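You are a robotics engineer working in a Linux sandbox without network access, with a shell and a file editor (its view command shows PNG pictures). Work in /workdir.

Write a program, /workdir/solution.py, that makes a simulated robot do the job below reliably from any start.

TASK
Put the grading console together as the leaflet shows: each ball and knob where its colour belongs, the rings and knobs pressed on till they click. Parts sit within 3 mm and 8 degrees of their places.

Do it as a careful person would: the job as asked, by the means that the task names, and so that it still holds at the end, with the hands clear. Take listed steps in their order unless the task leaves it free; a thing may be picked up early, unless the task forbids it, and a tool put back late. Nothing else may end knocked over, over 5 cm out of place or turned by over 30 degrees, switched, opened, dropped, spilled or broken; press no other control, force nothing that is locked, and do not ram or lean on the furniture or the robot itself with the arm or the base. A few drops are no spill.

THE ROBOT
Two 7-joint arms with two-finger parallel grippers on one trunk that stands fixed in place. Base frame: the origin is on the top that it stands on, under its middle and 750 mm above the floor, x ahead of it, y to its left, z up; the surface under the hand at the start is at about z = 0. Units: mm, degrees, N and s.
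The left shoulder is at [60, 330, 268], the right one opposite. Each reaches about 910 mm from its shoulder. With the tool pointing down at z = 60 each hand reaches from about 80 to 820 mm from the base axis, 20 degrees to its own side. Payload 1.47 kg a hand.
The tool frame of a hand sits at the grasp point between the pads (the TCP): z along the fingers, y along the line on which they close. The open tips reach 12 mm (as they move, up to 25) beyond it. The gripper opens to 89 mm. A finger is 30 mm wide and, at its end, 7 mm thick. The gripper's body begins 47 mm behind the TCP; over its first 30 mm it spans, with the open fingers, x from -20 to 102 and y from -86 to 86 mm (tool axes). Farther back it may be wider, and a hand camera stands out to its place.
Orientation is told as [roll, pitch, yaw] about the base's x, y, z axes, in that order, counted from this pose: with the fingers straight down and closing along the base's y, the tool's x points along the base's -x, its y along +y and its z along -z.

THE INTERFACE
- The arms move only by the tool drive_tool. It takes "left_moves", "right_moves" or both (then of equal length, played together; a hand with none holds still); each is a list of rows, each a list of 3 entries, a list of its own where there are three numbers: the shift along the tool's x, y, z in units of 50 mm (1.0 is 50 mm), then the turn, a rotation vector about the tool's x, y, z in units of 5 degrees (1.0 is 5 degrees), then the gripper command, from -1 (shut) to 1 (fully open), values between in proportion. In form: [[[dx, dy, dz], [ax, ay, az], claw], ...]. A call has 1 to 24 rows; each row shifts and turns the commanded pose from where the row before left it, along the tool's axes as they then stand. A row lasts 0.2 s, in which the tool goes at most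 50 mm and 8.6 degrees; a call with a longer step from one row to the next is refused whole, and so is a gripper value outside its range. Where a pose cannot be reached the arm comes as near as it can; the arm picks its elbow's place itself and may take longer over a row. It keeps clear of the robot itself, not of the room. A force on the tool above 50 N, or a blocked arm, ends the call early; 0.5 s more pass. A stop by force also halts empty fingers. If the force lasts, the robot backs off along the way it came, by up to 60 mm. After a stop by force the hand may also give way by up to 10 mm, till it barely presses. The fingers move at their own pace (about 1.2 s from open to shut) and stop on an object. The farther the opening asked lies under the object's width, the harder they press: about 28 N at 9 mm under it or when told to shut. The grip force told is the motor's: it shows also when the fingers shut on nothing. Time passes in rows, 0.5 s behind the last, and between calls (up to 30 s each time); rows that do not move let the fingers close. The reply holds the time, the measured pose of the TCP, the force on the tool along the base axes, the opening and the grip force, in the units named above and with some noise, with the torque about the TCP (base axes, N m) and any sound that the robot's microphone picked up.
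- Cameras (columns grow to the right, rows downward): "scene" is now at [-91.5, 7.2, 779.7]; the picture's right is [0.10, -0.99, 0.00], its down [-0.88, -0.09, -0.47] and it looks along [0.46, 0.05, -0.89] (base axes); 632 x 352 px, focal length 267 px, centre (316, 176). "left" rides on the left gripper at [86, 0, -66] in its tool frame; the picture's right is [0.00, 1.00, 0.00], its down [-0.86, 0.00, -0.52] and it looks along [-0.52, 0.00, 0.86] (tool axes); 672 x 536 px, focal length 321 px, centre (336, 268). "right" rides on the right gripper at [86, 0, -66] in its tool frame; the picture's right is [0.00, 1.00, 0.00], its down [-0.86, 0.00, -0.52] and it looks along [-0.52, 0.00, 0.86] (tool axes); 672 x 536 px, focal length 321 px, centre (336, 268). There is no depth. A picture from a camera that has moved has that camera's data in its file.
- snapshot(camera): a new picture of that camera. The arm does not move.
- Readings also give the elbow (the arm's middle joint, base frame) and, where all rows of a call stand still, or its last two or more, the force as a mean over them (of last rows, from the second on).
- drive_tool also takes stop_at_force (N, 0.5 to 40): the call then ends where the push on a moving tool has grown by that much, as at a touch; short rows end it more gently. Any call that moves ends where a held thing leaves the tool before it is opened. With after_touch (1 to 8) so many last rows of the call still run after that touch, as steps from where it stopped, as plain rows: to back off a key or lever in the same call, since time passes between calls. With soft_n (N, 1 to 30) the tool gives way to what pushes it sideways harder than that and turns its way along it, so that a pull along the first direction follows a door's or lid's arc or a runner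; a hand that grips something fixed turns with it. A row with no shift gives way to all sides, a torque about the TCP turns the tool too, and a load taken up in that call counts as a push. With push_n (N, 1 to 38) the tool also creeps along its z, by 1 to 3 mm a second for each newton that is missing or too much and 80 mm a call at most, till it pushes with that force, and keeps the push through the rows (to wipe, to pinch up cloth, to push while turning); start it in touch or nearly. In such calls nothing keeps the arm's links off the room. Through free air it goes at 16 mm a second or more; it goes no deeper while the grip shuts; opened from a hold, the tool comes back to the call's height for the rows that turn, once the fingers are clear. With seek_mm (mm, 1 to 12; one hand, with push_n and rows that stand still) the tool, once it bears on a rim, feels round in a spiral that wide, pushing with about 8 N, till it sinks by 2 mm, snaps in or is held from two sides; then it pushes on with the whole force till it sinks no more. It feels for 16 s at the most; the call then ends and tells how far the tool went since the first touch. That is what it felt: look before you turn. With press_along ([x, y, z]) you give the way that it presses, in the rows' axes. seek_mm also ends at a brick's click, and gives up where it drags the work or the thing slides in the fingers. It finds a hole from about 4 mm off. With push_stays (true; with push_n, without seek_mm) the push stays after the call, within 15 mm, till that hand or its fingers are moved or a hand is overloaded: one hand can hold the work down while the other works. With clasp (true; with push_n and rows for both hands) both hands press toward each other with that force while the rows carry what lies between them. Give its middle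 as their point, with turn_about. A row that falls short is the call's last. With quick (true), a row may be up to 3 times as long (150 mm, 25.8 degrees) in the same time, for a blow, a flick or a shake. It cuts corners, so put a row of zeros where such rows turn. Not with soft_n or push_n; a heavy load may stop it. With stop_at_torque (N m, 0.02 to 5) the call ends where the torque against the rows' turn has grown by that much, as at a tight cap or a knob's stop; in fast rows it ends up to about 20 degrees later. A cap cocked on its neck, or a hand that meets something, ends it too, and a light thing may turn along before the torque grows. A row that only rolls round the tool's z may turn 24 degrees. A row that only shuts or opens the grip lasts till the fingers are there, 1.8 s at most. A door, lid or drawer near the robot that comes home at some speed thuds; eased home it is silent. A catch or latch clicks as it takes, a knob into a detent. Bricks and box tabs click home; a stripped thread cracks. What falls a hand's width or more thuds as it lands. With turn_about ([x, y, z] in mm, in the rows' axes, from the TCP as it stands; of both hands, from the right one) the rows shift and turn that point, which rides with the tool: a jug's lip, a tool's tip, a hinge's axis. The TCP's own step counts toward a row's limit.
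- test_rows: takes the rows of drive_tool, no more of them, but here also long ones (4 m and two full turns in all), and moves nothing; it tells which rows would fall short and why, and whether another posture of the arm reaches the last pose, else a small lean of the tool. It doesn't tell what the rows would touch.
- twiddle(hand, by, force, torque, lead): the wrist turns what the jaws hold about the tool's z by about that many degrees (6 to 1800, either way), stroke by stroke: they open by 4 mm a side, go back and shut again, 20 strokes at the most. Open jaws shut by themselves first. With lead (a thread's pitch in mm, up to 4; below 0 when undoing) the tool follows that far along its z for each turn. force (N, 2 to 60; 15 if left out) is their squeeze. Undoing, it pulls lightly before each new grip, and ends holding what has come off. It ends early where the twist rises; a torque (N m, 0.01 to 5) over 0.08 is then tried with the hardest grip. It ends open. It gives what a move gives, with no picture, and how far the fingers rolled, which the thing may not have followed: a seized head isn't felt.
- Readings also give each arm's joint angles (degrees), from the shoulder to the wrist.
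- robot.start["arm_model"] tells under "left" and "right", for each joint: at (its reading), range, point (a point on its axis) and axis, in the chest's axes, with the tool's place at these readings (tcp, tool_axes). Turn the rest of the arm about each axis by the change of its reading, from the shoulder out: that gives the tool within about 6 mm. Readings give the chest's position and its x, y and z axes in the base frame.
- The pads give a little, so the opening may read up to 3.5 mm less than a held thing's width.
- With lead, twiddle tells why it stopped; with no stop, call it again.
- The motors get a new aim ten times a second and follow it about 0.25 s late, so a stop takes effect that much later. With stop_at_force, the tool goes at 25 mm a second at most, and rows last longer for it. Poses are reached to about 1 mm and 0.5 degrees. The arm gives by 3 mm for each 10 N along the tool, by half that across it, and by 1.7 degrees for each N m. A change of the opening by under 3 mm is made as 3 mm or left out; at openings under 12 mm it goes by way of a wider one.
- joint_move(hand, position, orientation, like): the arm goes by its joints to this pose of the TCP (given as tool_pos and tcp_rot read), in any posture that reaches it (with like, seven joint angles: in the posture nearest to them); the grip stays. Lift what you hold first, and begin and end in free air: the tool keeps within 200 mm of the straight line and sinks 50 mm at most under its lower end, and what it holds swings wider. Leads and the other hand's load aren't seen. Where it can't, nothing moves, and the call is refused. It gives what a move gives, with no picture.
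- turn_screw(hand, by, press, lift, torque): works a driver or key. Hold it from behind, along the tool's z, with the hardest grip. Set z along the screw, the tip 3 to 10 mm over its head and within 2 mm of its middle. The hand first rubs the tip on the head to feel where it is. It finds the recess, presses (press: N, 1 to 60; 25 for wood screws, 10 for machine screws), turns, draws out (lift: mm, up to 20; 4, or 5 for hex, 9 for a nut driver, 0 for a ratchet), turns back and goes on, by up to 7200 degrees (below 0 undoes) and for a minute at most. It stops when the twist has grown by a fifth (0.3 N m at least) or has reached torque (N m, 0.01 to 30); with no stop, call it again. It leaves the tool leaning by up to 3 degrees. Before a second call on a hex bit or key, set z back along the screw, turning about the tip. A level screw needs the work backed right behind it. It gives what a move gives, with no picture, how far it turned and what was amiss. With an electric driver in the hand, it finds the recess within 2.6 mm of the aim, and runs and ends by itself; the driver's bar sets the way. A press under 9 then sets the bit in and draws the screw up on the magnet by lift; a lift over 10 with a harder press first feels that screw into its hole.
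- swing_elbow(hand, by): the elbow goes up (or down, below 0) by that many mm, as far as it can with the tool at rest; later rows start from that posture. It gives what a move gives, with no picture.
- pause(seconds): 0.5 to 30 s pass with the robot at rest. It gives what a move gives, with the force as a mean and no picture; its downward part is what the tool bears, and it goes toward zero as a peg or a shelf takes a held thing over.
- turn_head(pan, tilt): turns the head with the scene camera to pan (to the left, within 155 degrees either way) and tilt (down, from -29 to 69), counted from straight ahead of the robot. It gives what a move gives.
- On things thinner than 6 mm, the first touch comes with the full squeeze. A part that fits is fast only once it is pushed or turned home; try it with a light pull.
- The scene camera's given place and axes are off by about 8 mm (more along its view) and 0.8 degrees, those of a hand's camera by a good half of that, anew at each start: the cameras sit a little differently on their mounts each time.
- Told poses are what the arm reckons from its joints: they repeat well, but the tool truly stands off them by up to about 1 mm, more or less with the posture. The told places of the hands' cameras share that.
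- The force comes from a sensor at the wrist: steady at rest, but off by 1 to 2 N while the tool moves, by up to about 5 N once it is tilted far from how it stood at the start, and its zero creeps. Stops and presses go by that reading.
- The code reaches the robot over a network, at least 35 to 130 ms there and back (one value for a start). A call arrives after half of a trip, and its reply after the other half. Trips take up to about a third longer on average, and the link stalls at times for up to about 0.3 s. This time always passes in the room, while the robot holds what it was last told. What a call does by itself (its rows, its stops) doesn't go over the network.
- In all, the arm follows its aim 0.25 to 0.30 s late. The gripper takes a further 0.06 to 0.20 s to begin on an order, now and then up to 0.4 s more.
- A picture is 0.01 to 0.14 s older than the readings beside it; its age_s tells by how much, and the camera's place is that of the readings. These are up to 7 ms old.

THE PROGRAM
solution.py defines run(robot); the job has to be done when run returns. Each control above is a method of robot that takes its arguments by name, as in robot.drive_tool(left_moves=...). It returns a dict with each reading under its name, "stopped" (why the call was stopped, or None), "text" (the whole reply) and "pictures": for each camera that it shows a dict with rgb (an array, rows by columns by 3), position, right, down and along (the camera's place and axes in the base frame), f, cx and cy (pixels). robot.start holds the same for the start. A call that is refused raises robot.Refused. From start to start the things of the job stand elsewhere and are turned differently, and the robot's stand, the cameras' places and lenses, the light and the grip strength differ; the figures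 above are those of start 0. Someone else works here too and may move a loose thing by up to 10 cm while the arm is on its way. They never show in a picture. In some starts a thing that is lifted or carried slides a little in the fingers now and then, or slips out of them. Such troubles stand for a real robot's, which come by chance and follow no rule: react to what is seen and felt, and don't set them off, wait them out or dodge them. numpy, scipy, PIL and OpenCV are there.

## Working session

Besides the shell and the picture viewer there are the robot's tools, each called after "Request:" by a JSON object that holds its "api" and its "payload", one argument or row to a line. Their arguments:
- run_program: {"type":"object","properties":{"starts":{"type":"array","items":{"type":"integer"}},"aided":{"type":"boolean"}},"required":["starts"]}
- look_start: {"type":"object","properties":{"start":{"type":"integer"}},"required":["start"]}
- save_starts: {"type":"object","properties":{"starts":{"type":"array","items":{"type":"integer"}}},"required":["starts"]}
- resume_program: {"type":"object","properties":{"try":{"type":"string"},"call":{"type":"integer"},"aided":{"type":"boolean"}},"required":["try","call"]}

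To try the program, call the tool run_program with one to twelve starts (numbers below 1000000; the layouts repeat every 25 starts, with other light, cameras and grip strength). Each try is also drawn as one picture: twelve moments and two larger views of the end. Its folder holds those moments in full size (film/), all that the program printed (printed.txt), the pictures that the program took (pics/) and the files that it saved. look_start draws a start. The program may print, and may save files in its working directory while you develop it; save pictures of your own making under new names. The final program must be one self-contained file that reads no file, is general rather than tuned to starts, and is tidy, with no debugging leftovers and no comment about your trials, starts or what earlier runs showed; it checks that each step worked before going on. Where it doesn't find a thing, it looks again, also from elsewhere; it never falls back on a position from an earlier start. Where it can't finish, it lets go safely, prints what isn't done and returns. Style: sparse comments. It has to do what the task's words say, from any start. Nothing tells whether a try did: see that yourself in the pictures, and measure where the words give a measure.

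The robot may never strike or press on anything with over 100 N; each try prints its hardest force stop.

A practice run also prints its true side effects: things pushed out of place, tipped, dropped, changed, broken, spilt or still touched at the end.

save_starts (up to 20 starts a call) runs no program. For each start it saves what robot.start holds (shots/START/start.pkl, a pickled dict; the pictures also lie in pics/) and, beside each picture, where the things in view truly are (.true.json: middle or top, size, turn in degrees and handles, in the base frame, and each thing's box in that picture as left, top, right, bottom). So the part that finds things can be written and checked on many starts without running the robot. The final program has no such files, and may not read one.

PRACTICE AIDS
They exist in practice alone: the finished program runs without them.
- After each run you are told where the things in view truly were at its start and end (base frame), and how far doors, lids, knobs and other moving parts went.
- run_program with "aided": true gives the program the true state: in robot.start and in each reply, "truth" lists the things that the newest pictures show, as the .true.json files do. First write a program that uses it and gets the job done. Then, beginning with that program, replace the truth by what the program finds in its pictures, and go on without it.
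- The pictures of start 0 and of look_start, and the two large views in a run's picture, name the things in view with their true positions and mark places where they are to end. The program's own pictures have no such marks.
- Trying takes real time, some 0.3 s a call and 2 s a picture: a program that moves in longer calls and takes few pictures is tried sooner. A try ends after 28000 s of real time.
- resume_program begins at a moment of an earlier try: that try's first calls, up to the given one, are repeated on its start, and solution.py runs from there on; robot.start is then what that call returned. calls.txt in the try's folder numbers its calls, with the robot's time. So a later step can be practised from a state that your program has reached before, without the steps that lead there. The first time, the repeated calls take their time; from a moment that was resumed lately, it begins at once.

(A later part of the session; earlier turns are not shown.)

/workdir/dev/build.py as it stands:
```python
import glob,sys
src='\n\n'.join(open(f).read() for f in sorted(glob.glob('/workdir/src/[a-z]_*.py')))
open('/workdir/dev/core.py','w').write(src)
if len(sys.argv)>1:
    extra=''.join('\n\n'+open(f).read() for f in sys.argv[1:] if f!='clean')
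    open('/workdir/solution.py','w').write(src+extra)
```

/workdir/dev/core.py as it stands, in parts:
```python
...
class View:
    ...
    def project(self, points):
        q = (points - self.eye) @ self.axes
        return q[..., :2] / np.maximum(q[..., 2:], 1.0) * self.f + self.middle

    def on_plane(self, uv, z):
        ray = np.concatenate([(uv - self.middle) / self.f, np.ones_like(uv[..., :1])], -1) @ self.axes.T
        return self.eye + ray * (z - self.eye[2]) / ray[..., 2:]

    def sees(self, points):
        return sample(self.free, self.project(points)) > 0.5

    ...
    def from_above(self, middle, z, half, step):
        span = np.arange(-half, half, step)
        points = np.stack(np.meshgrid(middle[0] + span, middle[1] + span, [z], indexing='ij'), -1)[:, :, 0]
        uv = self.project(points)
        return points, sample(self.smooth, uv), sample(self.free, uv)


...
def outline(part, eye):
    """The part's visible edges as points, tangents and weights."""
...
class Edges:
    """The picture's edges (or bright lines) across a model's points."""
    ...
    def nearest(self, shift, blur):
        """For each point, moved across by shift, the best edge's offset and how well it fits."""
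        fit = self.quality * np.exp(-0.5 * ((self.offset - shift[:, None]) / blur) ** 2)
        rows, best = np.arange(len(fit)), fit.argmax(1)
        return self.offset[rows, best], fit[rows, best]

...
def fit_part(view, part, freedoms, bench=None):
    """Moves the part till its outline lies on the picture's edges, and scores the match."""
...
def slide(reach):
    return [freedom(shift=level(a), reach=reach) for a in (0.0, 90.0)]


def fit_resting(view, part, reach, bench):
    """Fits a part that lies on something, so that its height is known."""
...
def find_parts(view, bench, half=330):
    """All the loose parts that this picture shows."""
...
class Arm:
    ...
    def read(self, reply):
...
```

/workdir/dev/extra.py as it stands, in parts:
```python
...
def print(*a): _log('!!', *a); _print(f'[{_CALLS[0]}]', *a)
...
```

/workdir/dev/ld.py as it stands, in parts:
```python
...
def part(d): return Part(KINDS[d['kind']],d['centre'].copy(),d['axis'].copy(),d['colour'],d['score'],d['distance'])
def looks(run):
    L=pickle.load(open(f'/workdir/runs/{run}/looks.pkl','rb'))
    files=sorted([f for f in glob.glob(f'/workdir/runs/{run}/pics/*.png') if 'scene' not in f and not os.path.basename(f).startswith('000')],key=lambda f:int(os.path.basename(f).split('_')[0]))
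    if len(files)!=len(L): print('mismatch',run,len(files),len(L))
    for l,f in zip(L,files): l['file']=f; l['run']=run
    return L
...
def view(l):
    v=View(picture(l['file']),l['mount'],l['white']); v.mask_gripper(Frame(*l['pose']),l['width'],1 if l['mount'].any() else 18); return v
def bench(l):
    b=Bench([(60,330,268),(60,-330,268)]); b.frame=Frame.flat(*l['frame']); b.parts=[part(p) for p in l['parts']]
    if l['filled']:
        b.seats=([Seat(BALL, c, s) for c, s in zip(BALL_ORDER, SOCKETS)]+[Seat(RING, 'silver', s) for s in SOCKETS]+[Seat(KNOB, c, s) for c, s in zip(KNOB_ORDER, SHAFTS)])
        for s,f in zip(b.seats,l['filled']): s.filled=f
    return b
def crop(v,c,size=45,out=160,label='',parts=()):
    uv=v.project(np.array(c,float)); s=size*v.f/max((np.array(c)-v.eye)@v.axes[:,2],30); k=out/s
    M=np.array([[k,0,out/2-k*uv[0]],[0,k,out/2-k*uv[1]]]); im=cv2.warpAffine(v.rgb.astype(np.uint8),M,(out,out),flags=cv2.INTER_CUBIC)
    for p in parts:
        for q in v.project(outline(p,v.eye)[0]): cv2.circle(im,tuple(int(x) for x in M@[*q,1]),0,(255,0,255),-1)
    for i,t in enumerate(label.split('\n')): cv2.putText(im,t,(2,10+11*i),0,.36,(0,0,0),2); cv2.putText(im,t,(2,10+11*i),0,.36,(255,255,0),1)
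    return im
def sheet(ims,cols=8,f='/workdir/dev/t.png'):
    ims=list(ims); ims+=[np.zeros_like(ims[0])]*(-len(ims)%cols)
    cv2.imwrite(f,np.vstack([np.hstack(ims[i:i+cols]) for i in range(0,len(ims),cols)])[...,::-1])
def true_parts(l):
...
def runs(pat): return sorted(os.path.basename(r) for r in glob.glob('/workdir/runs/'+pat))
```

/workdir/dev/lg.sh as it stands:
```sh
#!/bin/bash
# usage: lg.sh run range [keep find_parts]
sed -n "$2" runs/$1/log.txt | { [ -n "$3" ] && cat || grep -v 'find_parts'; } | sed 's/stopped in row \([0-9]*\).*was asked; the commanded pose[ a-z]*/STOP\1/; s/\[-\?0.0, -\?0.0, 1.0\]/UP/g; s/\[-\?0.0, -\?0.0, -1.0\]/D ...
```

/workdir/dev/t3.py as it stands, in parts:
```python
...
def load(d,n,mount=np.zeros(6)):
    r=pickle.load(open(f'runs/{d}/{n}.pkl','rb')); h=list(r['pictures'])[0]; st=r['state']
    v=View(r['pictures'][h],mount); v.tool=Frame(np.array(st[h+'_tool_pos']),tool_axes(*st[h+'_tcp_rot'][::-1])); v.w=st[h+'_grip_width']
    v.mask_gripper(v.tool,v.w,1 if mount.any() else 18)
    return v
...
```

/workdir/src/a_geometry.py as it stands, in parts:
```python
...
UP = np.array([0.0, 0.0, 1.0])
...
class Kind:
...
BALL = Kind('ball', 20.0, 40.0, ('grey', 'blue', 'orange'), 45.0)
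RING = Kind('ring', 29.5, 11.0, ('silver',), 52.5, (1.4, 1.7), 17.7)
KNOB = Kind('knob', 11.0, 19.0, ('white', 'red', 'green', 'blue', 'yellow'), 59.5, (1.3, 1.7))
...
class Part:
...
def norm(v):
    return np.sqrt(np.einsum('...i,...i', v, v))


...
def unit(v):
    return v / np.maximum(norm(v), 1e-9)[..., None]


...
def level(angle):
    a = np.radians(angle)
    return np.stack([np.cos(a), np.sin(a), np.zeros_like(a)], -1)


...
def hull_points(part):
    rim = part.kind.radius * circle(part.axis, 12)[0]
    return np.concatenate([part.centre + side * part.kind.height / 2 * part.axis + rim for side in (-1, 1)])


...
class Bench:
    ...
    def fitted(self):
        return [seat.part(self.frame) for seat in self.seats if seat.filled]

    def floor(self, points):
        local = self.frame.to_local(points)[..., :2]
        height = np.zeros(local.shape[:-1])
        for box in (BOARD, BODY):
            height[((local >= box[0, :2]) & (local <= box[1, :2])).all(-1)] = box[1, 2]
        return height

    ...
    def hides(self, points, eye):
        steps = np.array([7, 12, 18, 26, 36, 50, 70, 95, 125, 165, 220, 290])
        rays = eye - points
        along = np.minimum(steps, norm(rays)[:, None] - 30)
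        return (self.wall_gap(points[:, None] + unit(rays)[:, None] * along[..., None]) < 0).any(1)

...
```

```bash
cd /workdir; python3 dev/build.py; cat > dev/q.py <<'E'
exec(open('/workdir/dev/ld.py').read())
for r in runs('010_*'):
    L=looks(r); last=None; out=[]
    for l in L:
        T=l['truth']; T=T['things'] if isinstance(T,dict) else T
        for t in T:
            if 'body' in t['name']:
                c=(*t['centre'],t['yaw'])
                if c!=last: out.append(f"{l['call']}:{c}"); last=c
    print(r,np.round(L[-1]['frame'],1),' '.join(out))
print(L[-1]['truth'])
E
python3 dev/q.py
```

```text
010_start100 [359.7 -19.1  -0. ] 6:(360.0, -20.0, 36.0, -90.0)
010_start101 [ 3.602e+02 -2.010e+01  1.000e-01] 6:(360.0, -20.0, 36.0, -90.0)
010_start102 [359.8 -20.9  -0.4] 6:(360.0, -20.0, 36.0, -90.0)
010_start104 [ 3.609e+02 -2.203e+02 -1.000e-01] 6:(360.0, -220.0, 36.0, -90.0)
010_start106 [3.59e+02 8.08e+01 2.00e-01] 6:(360.0, 80.0, 36.0, -90.0)
010_start112 [3.595e+02 1.797e+02 1.000e-01] 6:(360.0, 180.0, 36.0, -90.0)
010_start113 [ 3.598e+02  8.050e+01 -2.000e-01] 6:(360.0, 80.0, 36.0, -90.0)
010_start116 [310.4 -18.5   0.4] 6:(310.0, -20.0, 36.0, -90.0)
010_start118 [ 359.5 -119.3    0.4] 6:(360.0, -120.0, 36.0, -90.0)
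010_start120 [3.601e+02 1.805e+02 1.000e-01] 6:(360.0, 180.0, 36.0, -90.0) 342:(361.0, 181.0, 36.0, -90.0)
010_start122 [309.8  31.4   0.4] 6:(310.0, 30.0, 36.0, -90.0)
010_start124 [ 3.593e+02 -2.030e+01 -3.000e-01] 6:(360.0, -20.0, 36.0, -90.0)
[{'name': 'blue trackball', 'centre': [330.0, 89.0, 45.0], 'size': [40.0, 40.0, 40.0], 'yaw': -89.0, 'tilt': 35, 'foot_top_z': [15.0, 75.0]}, {'name': 'grey trackball', 'centre': [330.0, -20.0, 45.0], 'size': [40.0, 40.0, 40.0], 'yaw': 153.0, 'tilt': 21, 'foot_top_z': [17.0, 73.0]}, {'name': 'orange trackball', 'centre': [330.0, -128.0, 45.0], 'size': [40.0, 40.0, 40.0], 'yaw': -51.0, 'tilt': 2, 'foot_top_z': [24.0, 66.0]}, {'name': 'trackball ring', 'centre': [330.0, 88.0, 53.0], 'size': [59.0, 59.0, 11.0], 'yaw': 106.0, 'tilt': 0, 'foot_top_z': [47.0, 58.0]}, {'name': 'trackball ring', 'centre': [330.0, -20.0, 53.0], 'size': [59.0, 59.0, 11.0], 'yaw': -136.0, 'tilt': 0, 'foot_top_z': [47.0, 58.0]}, {'name': 'trackball ring', 'centre': [330.0, -128.0, 53.0], 'size': [59.0, 59.0, 11.0], 'yaw': -60.0, 'tilt': 0, 'foot_top_z': [47.0, 58.0]}, {'name': 'red encoder knob', 'centre': [403.0, 108.0, 60.0], 'size': [22.0, 22.0, 19.0], 'yaw': -86.0, 'tilt': 0, 'foot_top_z': [50.0, 69.0]}, {'name': 'green encoder knob', 'centre': [403.0, 44.0, 60.0], 'size': [22.0, 22.0, 19.0], 'yaw': 70.0, 'tilt': 0, 'foot_top_z': [50.0, 69.0]}, {'name': 'blue encoder knob', 'centre': [403.0, -20.0, 60.0], 'size': [22.0, 22.0, 19.0], 'yaw': 18.0, 'tilt': 0, 'foot_top_z': [50.0, 69.0]}, {'name': 'yellow encoder knob', 'centre': [403.0, -84.0, 60.0], 'size': [22.0, 22.0, 19.0], 'yaw': -58.0, 'tilt': 0, 'foot_top_z': [50.0, 69.0]}, {'name': 'white encoder knob', 'centre': [403.0, -148.0, 60.0], 'size': [22.0, 22.0, 19.0], 'yaw': -52.0, 'tilt': 0, 'foot_top_z':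 [50.0, 69.0]}, {'name': 'grading console body', 'centre': [360.0, -20.0, 36.0], 'size': [340.0, 170.0, 50.0], 'yaw': -90.0, 'tilt': 0, 'foot_top_z': [11.0, 61.0]}, {'name': 'grading console kit board', 'centre': [455.0, -20.0, 8.0], 'size': [680.0, 520.0, 15.0], 'yaw': -90.0, 'tilt': 0, 'foot_top_z': [0.0, 15.0]}, {'name': 'grading console leaflet', 'centre': [616.0, -20.0, 144.0], 'size': [420.0, 193.0, 265.0], 'yaw': -90.0, 'tilt': 0, 'foot_top_z': [11.0, 276.0]}]
```

```bash
cd /workdir; for r in runs/010_*; do echo "== $r"; grep -E 'calibrate ' $r/log.txt | cut -c1-130; done; dev/lg.sh 010_start102 '1,50p' '' 150 | grep -E 'fit_console|LOOK|calibr|joint'; python3 - <<'E'
import json
t=json.load(open('/workdir/shots/2/pics/'+sorted(__import__('os').listdir('/workdir/shots/2/pics'))[-1])) if 0 else None
E
```

```text
== runs/010_start100
    calibrate [2.43, 0.15, 3.2, 0.06, 0.35, 0.0] [360.2, -20.08, 0.0] 0.27 0.1s
    calibrate [-1.97, -1.05, 8.54, -0.03, -0.1, -0.01] [359.65, -19.14, 0.0] -0.04 0.1s
== runs/010_start101
    calibrate [-0.62, 0.47, 10.07, -0.18, 0.02, 0.06] [360.39, -19.94, 0.0] -0.21 0.1s
    calibrate [-3.82, -2.41, -6.82, 0.05, 0.72, 0.09] [360.18, -20.07, 0.0] 0.12 0.1s
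== runs/010_start102
    calibrate [4.94, -2.01, 1.47, 0.01, -0.15, 0.01] [361.55, -20.04, 0.0] 0.65 0.1s
    calibrate [-0.92, 2.67, 5.86, -0.18, 0.03, 0.0] [359.82, -20.9, 0.0] -0.37 0.1s
== runs/010_start104
    calibrate [3.26, -3.53, 3.29, 0.13, 0.39, 0.07] [359.61, -219.4, 0.0] 0.42 0.1s
    calibrate [3.45, -2.1, -7.05, 0.22, 0.02, -0.0] [360.89, -220.32, 0.0] -0.06 0.1s
== runs/010_start106
    calibrate [4.61, 0.27, 10.08, 0.15, 0.13, 0.01] [359.22, 80.87, 0.0] 0.07 0.1s
    calibrate [1.59, -0.76, -2.77, -0.1, 0.22, 0.05] [359.03, 80.8, 0.0] 0.19 0.1s
== runs/010_start112
    calibrate [4.2, 1.75, -5.34, -0.13, 0.17, 0.04] [360.57, 179.77, 0.0] -0.26 0.1s
    calibrate [-0.11, 0.58, -8.71, 0.34, 0.36, 0.06] [359.47, 179.72, 0.0] 0.15 0.1s
== runs/010_start113
    calibrate [0.77, -1.47, -0.05, -0.33, -0.14, -0.01] [359.42, 78.76, 0.0] -0.63 0.0s
    calibrate [2.05, 3.79, 1.58, 0.0, -0.7, -0.09] [359.8, 80.55, 0.0] -0.20 0.1s
== runs/010_start116
    calibrate [-4.65, 1.97, 2.16, 0.06, 0.19, 0.1] [310.03, -19.74, 0.0] 0.43 0.1s
    calibrate [-1.62, 1.14, 15.83, 0.01, -0.47, -0.08] [310.41, -18.53, 0.0] 0.42 0.1s
== runs/010_start118
    calibrate [-0.93, -2.61, 5.17, -0.13, -0.41, -0.05] [359.86, -121.25, 0.0] -0.36 0.1s
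    calibrate [2.13, 1.67, 9.45, 0.66, -0.24, -0.05] [359.52, -119.26, 0.0] 0.44 0.1s
== runs/010_start120
    calibrate [0.34, 1.13, 6.35, -0.15, -0.01, 0.02] [359.04, 180.13, 0.0] 0.59 0.1s
    calibrate [0.11, -0.43, 5.03, 0.16, 0.04, 0.05] [360.07, 180.46, 0.0] 0.15 0.1s
== runs/010_start122
    calibrate [3.94, -0.81, 4.63, -0.32, 0.16, -0.16] [308.85, 28.56, 0.0] 0.03 0.1s
    calibrate [-2.46, -5.78, 13.73, -0.09, 0.34, 0.06] [309.83, 31.36, 0.0] 0.38 0.1s
== runs/010_start124
    calibrate [-1.67, 6.69, 11.51, 0.09, 0.5, 0.14] [360.35, -19.93, 0.0] -0.42 0.1s
    calibrate [2.79, 0.7, 3.92, 0.04, -0.65, -0.09] [359.27, -20.33, 0.0] -0.31 0.0s
 1 t2.5 joint l  [253.5,545.1,307.7] [0,-0.1,88.2] F [0.4,0,0.3] w 88.8 [-45,-38,-2,137,-2,81,-138]  
 2 t5.4 joint r  [253.6,-546,307.4] [0.2,0.3,-87.9] F [0.1,0,-0.1] w 88.8 [-44,-37,-3,137,-1,81,-139]  
 5 t11.8 joint l  [387,-34.1,257.6] [0,18,0.1] F [-0.9,0.5,-0.3] w 88.8 [42,14,0,94,12,86,-140]  
 6 LOOK find_console
    fit_console [8.14,10.85,1.9] 0.69 s0.90 0.2s
    fit_console [-0,0,1.9] 0.00 s0.90
 7 t15.4 joint l  [322.9,35.6,127.7] [0.2,18,99.9] F [-0.7,0.1,-0.6] w 88.8 [42,-13,4,154,25,26,-56]  
 8 LOOK calibrate_hand
    fit_console [2.57,6.54,2.1] 0.03 s0.94 0.1s
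 9 t19.5 joint l  [275.4,-45.7,147.6] [-0.2,18.1,-160] F [1.1,-0.6,0.2] w 88.8 [58,-1,9,133,-24,50,104]  
 10 LOOK calibrate_hand
    fit_console [-4.64,7.61,1.66] -0.01 s0.93 0.1s
    calibrate [4.94,-2.01,1.47,0.01,-0.15,0.01] [361.55,-20.04,0] 0.65 0.1s
 11 t21.7 joint l  [157.6,194.5,220.8] [0.3,18.2,-120.1] F [1.3,-0.7,0.6] w 88.8 [69,-57,4,160,-11,89,132]  
 12 LOOK get_ready
 13 t23.6 joint l  [399.2,190.1,220.2] [0,18.1,-80] F [0.9,-0.2,0.4] w 88.8 [30,-10,1,128,-14,74,136]  
 14 LOOK get_ready
 15 t26.1 joint l  [253.8,545.2,308.2] [-0.2,-0.1,-9.3] F [0,-0.2,0] w 88.8 [-48,-38,0,136,0,81,122]  
 16 t29.2 joint r  [392.8,-20.8,258.1] [0,18,-0.2] F [-0.1,-0.1,-0.3] w 88.8 [36,7,2,102,11,85,-145]  
 17 LOOK calibrate_hand
    fit_console [-6.58,-0.02,5.22] -1.01 s0.89 0.1s
 18 t32.6 joint r  [321.7,-80.4,127.7] [0.1,18.2,-99.9] F [0.1,-0.1,-0.3] w 88.8 [40,-20,0,159,25,28,-60]  
 19 LOOK calibrate_hand
    fit_console [-0.2,3.43,4.99] -1.01 s0.92 0.1s
 20 t36.7 joint r  [273.8,1.4,148.2] [0.1,18,160] F [-0.2,0.2,-0.2] w 88.8 [61,-8,4,142,-24,48,101]  
 21 LOOK calibrate_hand
    fit_console [2.23,-3.21,5.09] -1.02 s0.95 0.2s
    calibrate [-0.92,2.67,5.86,-0.18,0.03,0] [359.82,-20.9,0] -0.37 0.1s
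 22 t38.9 joint r  [123.3,-59.2,220.6] [0.2,18,-139.9] F [0.3,0.1,0] w 88.8 [84,-52,2,163,-14,58,51]  
 23 LOOK get_ready
 24 t41.4 joint r  [387.9,-21.7,220.7] [-0.2,18.2,179.8] F [-0.2,0.2,0] w 88.8 [47,-11,1,134,-18,46,60]  
 25 LOOK get_ready
 26 t44.0 joint r  [176.4,-229,220.5] [-0.2,17.9,100] F [-0.3,0,0] w 88.8 [55,-58,3,160,-10,91,138]  
 27 LOOK get_ready
```

```bash
cd /workdir; cat > dev/q.py <<'E'
exec(open('/workdir/dev/ld.py').read())
ims=[]
for r in runs('010_*'):
    for l in looks(r):
        if not l['mount'].any(): continue
        for p in true_parts(l):
            if p.kind is RING and p.tilt>40:
                v=view(l)
                if v.sees(hull_points(p)).mean()>.6: ims.append(crop(v,p.centre,90,200,f"{r[-3:]} {l['call']} {l['why']}\n{p.centre} t{p.tilt}"))
print(len(ims))
L=looks('010_start102')
for l in L:
    if l['call'] in (110,112,123,108,106,104,102,100,98,96,94,92,90,88):
        v=view(l)
        for p in true_parts(l):
            if p.kind is RING and v.sees(hull_points(p)).mean()>.7 and len(ims)<24: ims.append(crop(v,p.centre,90,200,f"ok {l['call']} {l['why']}\n{p.centre} t{p.tilt}"))
sheet(ims[:24],6)
E
python3 dev/q.py
```

```text
31
```

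View /workdir/dev/t.png

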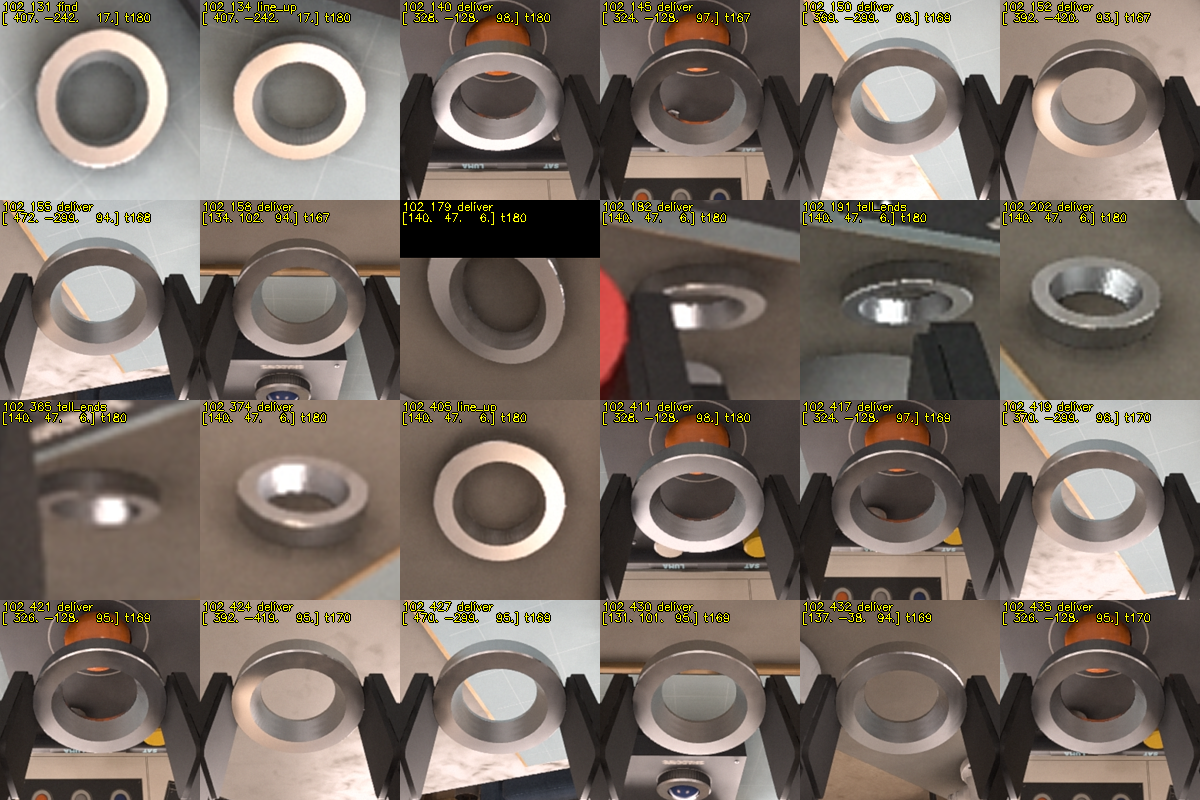

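```bash
cd /workdir; cat > dev/ev.py <<'E'
# evaluate find_parts on labelled looks: ev.py pattern [step]
exec(open('/workdir/dev/ld.py').read())
from multiprocessing import Pool
def one(l):
    v=view(l); b=bench(l); t=time.process_time(); F=find_parts(v,b); t=time.process_time()-t
    return [dict(kind=p.kind.name,centre=p.centre,axis=p.axis,colour=p.colour,score=p.score,distance=p.distance) for p in F],t
if __name__=='__main__':
    L=[l for pat in sys.argv[1].split(',') for r in runs(pat) for l in looks(r) if l['why'] in ('get_ready','line_up','find') and l['mount'].any() and not l['held']]
    L=L[::int(sys.argv[2]) if len(sys.argv)>2 else 1]
    with Pool(2) as P: R=P.map(one,L,4)
    for l,(F,t) in zip(L,R): l['found']=F; l['t']=t
    pickle.dump(L,open('/workdir/dev/ev.pkl','wb'))
E
cat > dev/rep.py <<'E'
exec(open('/workdir/dev/ld.py').read())
import collections
L=pickle.load(open('/workdir/dev/ev.pkl','rb'))
C=collections.Counter(); bad=collections.defaultdict(list); err=collections.defaultdict(list); tps=[]
def cls(p): return p.kind.name+('-lying' if p.lying else '')
for l in L:
    v=view(l); b=bench(l); F=[part(d) for d in l['found']]; used=set()
    T=[p for p in true_parts(l) if not any(f.kind is p.kind and norm(f.centre-p.centre)<8 for f in b.fitted()) and p.centre[2]<75]
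    for p in T:
        h=hull_points(p); vis=(v.sees(h)&~b.hides(h+2*UP,v.eye)).mean(); d=norm(p.centre-v.eye); rng='near' if d<260 else 'mid' if d<400 else 'far'
        m=[f for f in F if f.kind is p.kind and norm((f.centre-p.centre)[:2])<p.kind.radius*.8]
        if m:
            f=m[0]; used.add(id(f)); e=norm((f.centre-p.centre)[:2]); tilt=np.degrees(np.arccos(np.clip(f.axis[2],-1,1)))
            if f.colour!=p.colour: k='colour'
            elif f.lying!=p.lying: k='pose'
            elif p.lying and abs(f.axis@p.axis)<.96: k='yaw'
            elif p.kind is RING and abs(tilt-p.tilt)>6: k='tilt'
            elif e>3.5: k='off'
            else: k='ok'; tps.append((l,f,p))
            err[cls(p),rng].append(e)
            if k!='ok': bad[k].append((l,f.centre,[f],f'{f.colour} s{f.score:.2f} e{e:.0f} t{p.tilt}/{tilt:.0f} d{d:.0f}'))
            C[cls(p),rng,k]+=1
        elif vis>.85 and d<400:
            C[cls(p),rng,'miss']+=1; bad['miss'].append((l,p.centre,[],f'{p.colour} {cls(p)} d{d:.0f}'))
    for f in F:
        if id(f) not in used: C[cls(f),f.colour,'FP']+=1; bad['FP'].append((l,f.centre,[f],f'{f.colour} {cls(f)} s{f.score:.2f}\nd{f.distance:.0f} z{f.centre[2]:.0f}'))
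keys=sorted({k[:2] for k in C})
for k in keys: print(k,{q[2]:n for q,n in C.items() if q[:2]==k}, 'err %.1f'%np.median(err[k]) if err[k] else '')
print(len(L),'looks; time %.2f max %.2f'%(np.mean([l['t'] for l in L]),max(l['t'] for l in L)),{k:len(x) for k,x in bad.items()})
if len(sys.argv)>1:
    B=sum([bad[k] for k in sys.argv[1].split(',')],[]); B=B[::max(1,-(-len(B)//48))]
    sheet([crop(view(l),c,85,150,f"{l['run'][-3:]} {l['call']}\n{s}",ps) for l,c,ps,s in B],8)
E
time python3 dev/ev.py '010_*' 2; python3 dev/rep.py FP
```

```text
('ball', 'far') {'ok': 4} err 2.1
('ball', 'grey') {'FP': 46} 
('ball', 'mid') {'ok': 34, 'miss': 1} err 1.2
('ball', 'near') {'ok': 25, 'miss': 1} err 1.2
('knob', 'far') {'ok': 12, 'off': 3} err 2.1
('knob', 'mid') {'ok': 78, 'miss': 4, 'colour': 1} err 1.1
('knob', 'near') {'ok': 88, 'off': 2} err 1.1
('knob', 'white') {'FP': 44} 
('knob-lying', 'far') {'ok': 3, 'pose': 1} err 1.1
('knob-lying', 'mid') {'ok': 21, 'miss': 1} err 1.0
('knob-lying', 'near') {'ok': 20, 'pose': 3, 'miss': 3} err 1.1
('knob-lying', 'white') {'FP': 40} 
('knob-lying', 'yellow') {'FP': 1} 
('ring', 'far') {'ok': 9, 'off': 1} err 1.8
('ring', 'mid') {'off': 3, 'ok': 38} err 1.6
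('ring', 'near') {'ok': 34, 'miss': 3} err 0.8
('ring', 'silver') {'FP': 63} 
148 looks; time 2.06 max 3.54 {'FP': 194, 'off': 9, 'miss': 13, 'pose': 4, 'colour': 1}
real	2m38.817s
user	5m5.106s
sys	0m6.293s
```

View /workdir/dev/t.png

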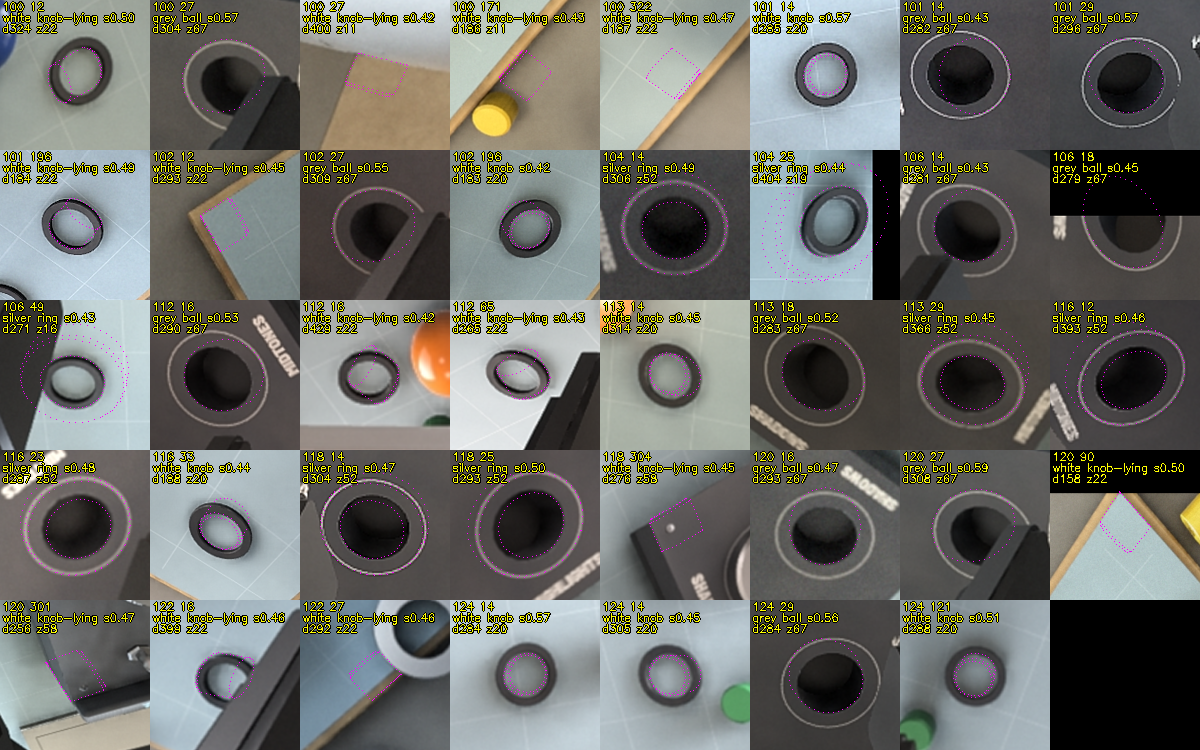

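```bash
cd /workdir; cat >> dev/rep.py <<'E'
S=collections.defaultdict(list)
for l,f,p in tps: S[cls(p),p.colour if p.colour in('white','grey') else ''].append(f.score)
for k,s in sorted(S.items()): print(k,len(s),np.round(np.percentile(s,[0,5,20,50,90]),2))
print('FP',np.round(np.percentile([ps[0].score for _,_,ps,_ in bad['FP']] or [0],[50,80,95,100]),2))
E
python3 dev/rep.py miss,pose,off,colour | tail -8
```

```text
('ball', '') 46 [0.48 0.52 0.58 0.63 0.82]
('ball', 'grey') 17 [0.53 0.55 0.58 0.65 0.74]
('knob', '') 132 [0.48 0.55 0.6  0.68 0.76]
('knob', 'white') 46 [0.47 0.54 0.64 0.73 0.79]
('knob-lying', '') 28 [0.49 0.51 0.54 0.64 0.69]
('knob-lying', 'white') 16 [0.54 0.59 0.67 0.71 0.77]
('ring', '') 81 [0.43 0.47 0.51 0.6  0.72]
FP [0.47 0.52 0.57 0.67]
```

View /workdir/dev/t.png

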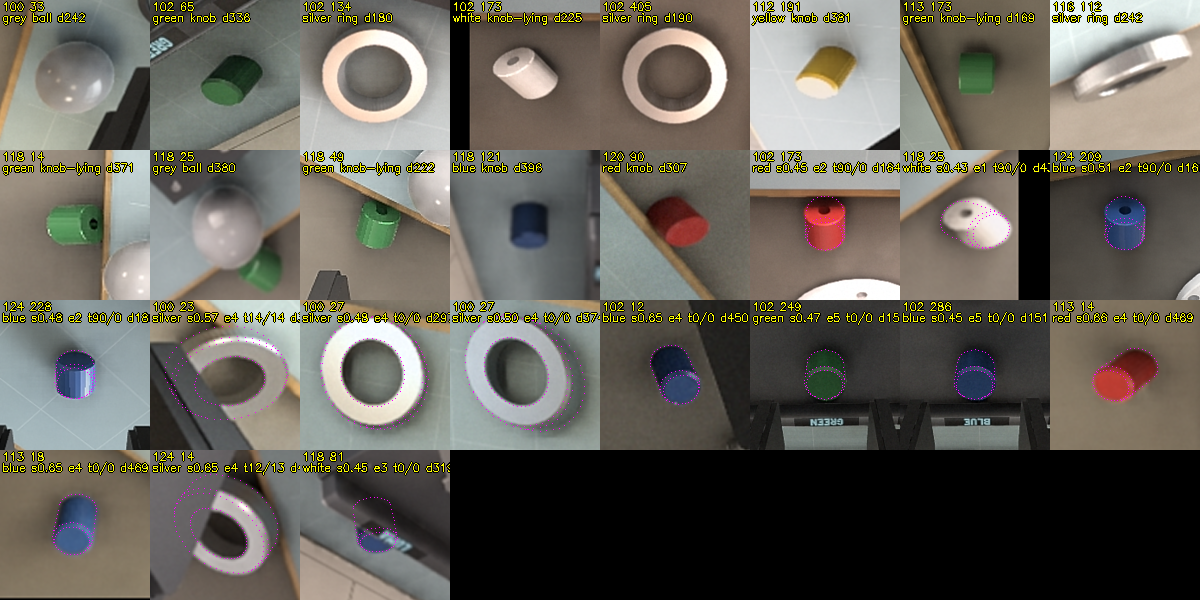

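```bash
cd /workdir; cat > dev/q.py <<'E'
exec(open('/workdir/dev/ld.py').read())
D={k:[] for k in (BALL.name,RING.name,KNOB.name)}
for r in runs('010_*'):
    for l in looks(r):
        if l['why']!='line_up': continue
        v=None; b=bench(l)
        for p in true_parts(l):
            if p.kind is not BALL and p.tilt>2 and not (p.kind is KNOB and 88<p.tilt<92): continue
            if norm(p.centre-l['pose'][0])>150 or p.centre[2]>40 or len(D[p.kind.name])>45: continue
            v=v or view(l)
            if not v.sees(hull_points(p)).all(): continue
            if p.kind is not BALL and not p.lying: p.centre[2]=(11 if p.centre[2]>14 else 0)+p.kind.height/2
            q=fit_resting(v,p,3,b)
            if q.score>.45: D[p.kind.name].append((v,q))
pickle.dump(None,open('/tmp/x','wb'))
def offsets(kind):
    # mean outward offset of each rim in mm
    out={}
    for v,p in D[kind.name]:
        pts,tan,w=outline(p,v.eye); e=Edges(v,pts,tan,4); off,fit=e.nearest(np.zeros(len(pts)),2.0)
        rel=pts-p.centre; h=rel@p.axis; rad=rel-h[:,None]*p.axis; r=norm(rad)
        if kind is BALL: rad=rel; h=0*h; r=0*r
        g=(e.pull*unit(rad)).sum(1); gz=e.pull@p.axis
        for i in range(len(pts)):
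            key=(round(r[i],1),round(h[i],1) if abs(abs(tan[i]@p.axis)-1)>.01 else 99,w[i]) if kind is not BALL else 0
            out.setdefault(key,[]).append((off[i],g[i],gz[i],fit[i]))
    for k,a in sorted(out.items()):
        a=np.array(a); W=np.sqrt(a[:,3]); x=np.linalg.lstsq(np.r_[a[:,1:3]*W[:,None],np.eye(2)*.5],np.r_[a[:,0]*W,0,0],rcond=None)[0]
        print(kind.name,k,len(a),'fit %.2f'%a[:,3].mean(),'dr,dz',np.round(x,2))
for k in (BALL,RING,KNOB): print(k.name,len(D[k.name]),np.mean([p.score for v,p in D[k.name]])); offsets(k)
sheet([crop(v,p.centre,s,300,'',ps) for k,s in (('ring',75),('knob',38)) for v,p in D[k][::12][:4] for ps in ([],[p])],4)
E
python3 dev/q.py
```

```text
ball 40 0.6649562357921471
ball 0 1920 fit 0.80 dr,dz [-0.21  0.07]
ring 29 0.5151898657255207
ring (np.float64(17.7), np.float64(5.5), np.float64(1.0)) 1392 fit 0.88 dr,dz [-0.46 -0.06]
ring (np.float64(28.1), np.float64(5.5), np.float64(0.4)) 1368 fit 0.78 dr,dz [-0.1  -0.11]
ring (np.float64(28.1), np.float64(5.5), np.float64(1.0)) 24 fit 0.89 dr,dz [-0.37 -0.33]
ring (np.float64(29.5), np.float64(-5.5), np.float64(1.0)) 540 fit 0.46 dr,dz [-0.56 -0.94]
ring (np.float64(29.5), np.float64(3.8), np.float64(0.15)) 540 fit 0.66 dr,dz [-0.48 -0.47]
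ring (np.float64(29.5), np.float64(3.8), np.float64(1.0)) 828 fit 0.73 dr,dz [-0.67  0.11]
ring (np.float64(29.5), 99, np.float64(1.0)) 114 fit 0.56 dr,dz [-0.57  0.  ]
knob 46 0.6925611855360068
knob (np.float64(9.7), np.float64(9.5), np.float64(0.4)) 1110 fit 0.70 dr,dz [0.09 0.1 ]
knob (np.float64(9.7), np.float64(9.5), np.float64(1.0)) 243 fit 0.79 dr,dz [-0.36  0.03]
knob (np.float64(11.0), np.float64(-9.5), np.float64(0.4)) 61 fit 0.55 dr,dz [ 0.18 -0.24]
knob (np.float64(11.0), np.float64(-9.5), np.float64(1.0)) 688 fit 0.77 dr,dz [-0.16  0.05]
knob (np.float64(11.0), np.float64(7.8), np.float64(0.15)) 662 fit 0.67 dr,dz [0.1  0.18]
knob (np.float64(11.0), np.float64(7.8), np.float64(1.0)) 541 fit 0.85 dr,dz [ 0.   -0.47]
knob (np.float64(11.0), 99, np.float64(1.0)) 438 fit 0.79 dr,dz [-0.11  0.  ]
```

View /workdir/dev/t.png

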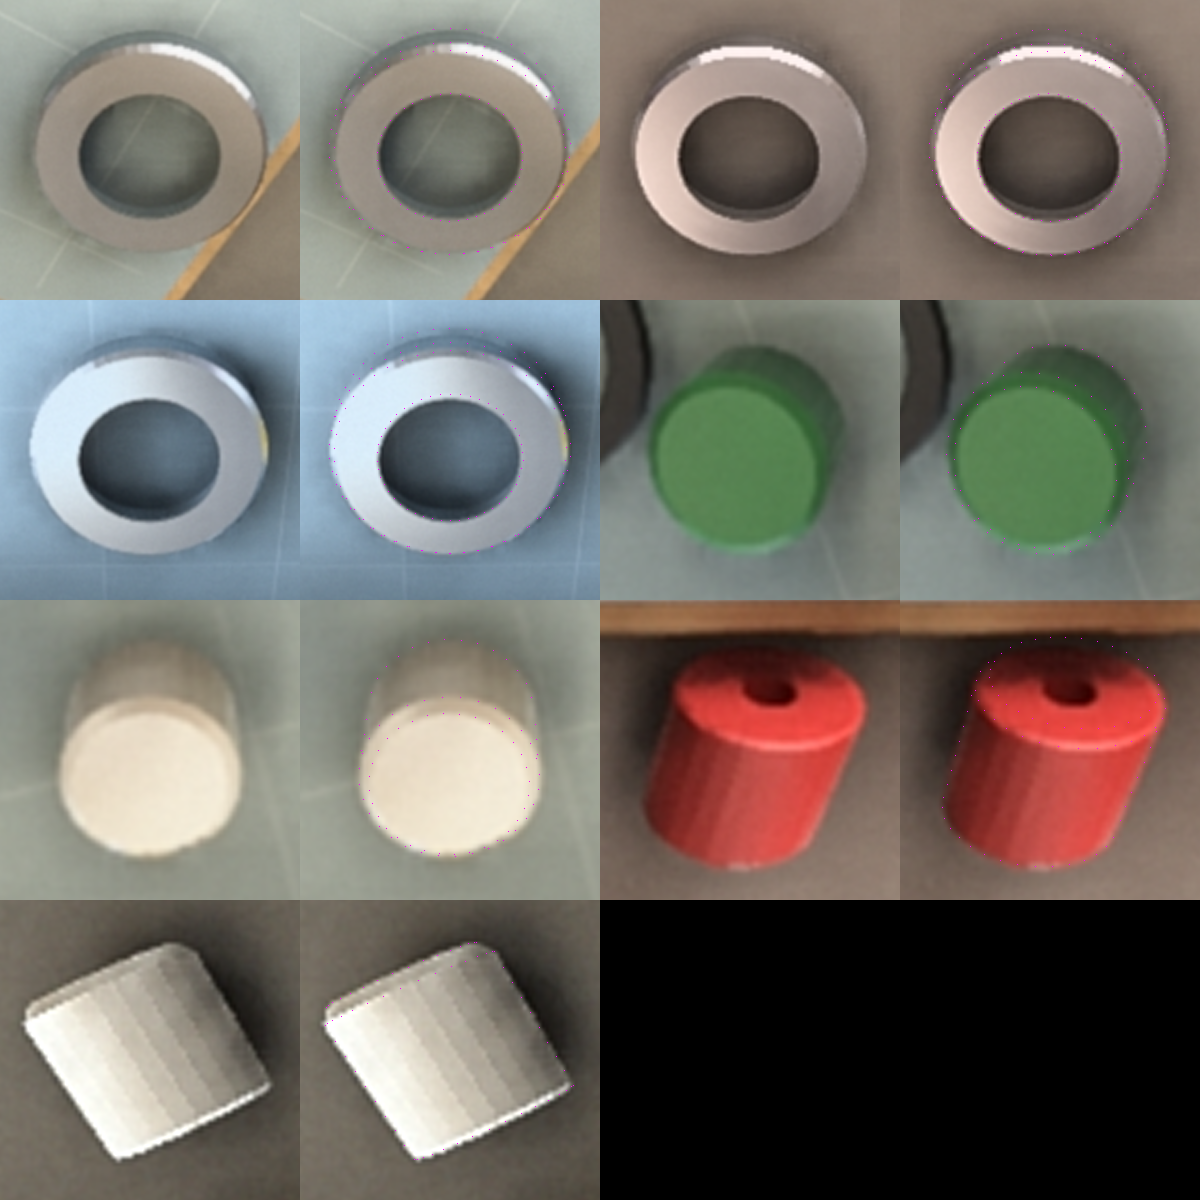

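```bash
cd /workdir; cat > dev/q.py <<'E'
exec(open('/workdir/dev/ld.py').read())
# bore of the underside
L=looks('010_start102')
for l in L:
    if l['call'] in (134,405,131):
        v=view(l)
        for p in true_parts(l):
            if p.kind is RING and p.tilt==180:
                res=[]
                for r in np.arange(19,23,.25):
                    k=Kind('ring',29.0,11.,('silver',),52.5,(0.01,0.01),r); core.RING=k
                    q=fit_part(v,Part(k,np.array([*p.centre[:2],np.floor(p.centre[2])-.5])),slide(3)); res.append((round(q.score,2),r))
                print(l['call'],sorted(res)[-4:])
E
python3 dev/q.py
cat > dev/q.py <<'E'
exec(open('/workdir/dev/ld.py').read())
def tones(rgb):
    t=np.log(np.maximum(rgb,0)+12); m=t.mean(-1,keepdims=True); return np.concatenate([t-m,m],-1)
def blob_map(view,middle,z,half):
    points,image,free=view.from_above(middle,z,half,2.0)
    t=tones(cv2.GaussianBlur(image,(0,0),1.5)); ds=[]
    for dx,dy,_ in np.rint(12*level(np.arange(0,360,45))).astype(int):
        d=t-np.roll(t,(dx,dy),(0,1)); ds.append(np.where(np.roll(free,(dx,dy),(0,1))>.5,norm(d[...,:3])+0.6*np.maximum(d[...,3],0),0.3))
    a=cv2.GaussianBlur(np.float32(np.sort(ds,0)[1]*(free>.5)),(0,0),2.5)
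    return points,a
L=pickle.load(open('/workdir/dev/ev.pkl','rb')); R={}; N=[]; T=[]
for l in L:
    v=view(l); b=bench(l); t=time.time(); pts,a=blob_map(v,v.on_plane(v.middle-[0,60],0.),17.,min(330,int(1.1*v.eye[2])));T.append(time.time()-t)
    pk=(a==cv2.dilate(a,np.ones((9,9),np.uint8)))&(a>.03); P=pts[pk]; A=a[pk]; N.append([(A>x).sum() for x in (.03,.05,.08,.12)])
    for p in true_parts(l):
        h=hull_points(p)
        if p.kind is KNOB and p.centre[2]<40 and (v.sees(h)&~b.hides(h+2*UP,v.eye)).mean()>.85 and norm(p.centre-v.eye)<400:
            d=norm(P-v.on_plane(v.project(p.centre),17.)); i=d.argmin(); R.setdefault(p.colour,[]).append((A[i],d[i],(A>A[i]).sum()))
for k,r in R.items(): r=np.array(r); print(k,len(r),np.round(np.percentile(r[:,0],[0,5,20,50]),2),np.round(np.percentile(r[:,1],[50,80,95,100]),1),np.percentile(r[:,2],[50,95,100]))
print(np.mean(N,0),np.mean(T))
E
python3 dev/q.py
```

```text
131 [(np.float64(0.79), np.float64(20.0)), (np.float64(0.84), np.float64(20.75)), (np.float64(0.85), np.float64(20.25)), (np.float64(0.86), np.float64(20.5))]
134 [(np.float64(0.67), np.float64(21.0)), (np.float64(0.74), np.float64(20.25)), (np.float64(0.76), np.float64(20.75)), (np.float64(0.79), np.float64(20.5))]
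405 [(np.float64(0.67), np.float64(20.0)), (np.float64(0.75), np.float64(20.75)), (np.float64(0.76), np.float64(20.25)), (np.float64(0.79), np.float64(20.5))]
blue 42 [0.12 0.25 0.29 0.44] [  2.4   4.    6.1 143.4] [ 1.    5.95 13.  ]
yellow 44 [0.29 0.3  0.49 0.59] [ 2.7  5.3  9.4 16.6] [0.   1.85 2.  ]
white 54 [0.1  0.15 0.26 0.32] [ 3.3  5.5  7.1 10.1] [ 2.    6.35 13.  ]
red 40 [0.29 0.46 0.53 0.6 ] [2.4 3.5 5.4 6. ] [0.   1.05 3.  ]
green 27 [0.05 0.22 0.24 0.27] [ 2.3  3.5  6.  48.1] [ 2.   6.7 15. ]
[29.84459459 20.93243243 15.16216216  9.78378378] 0.021728096781550226
```

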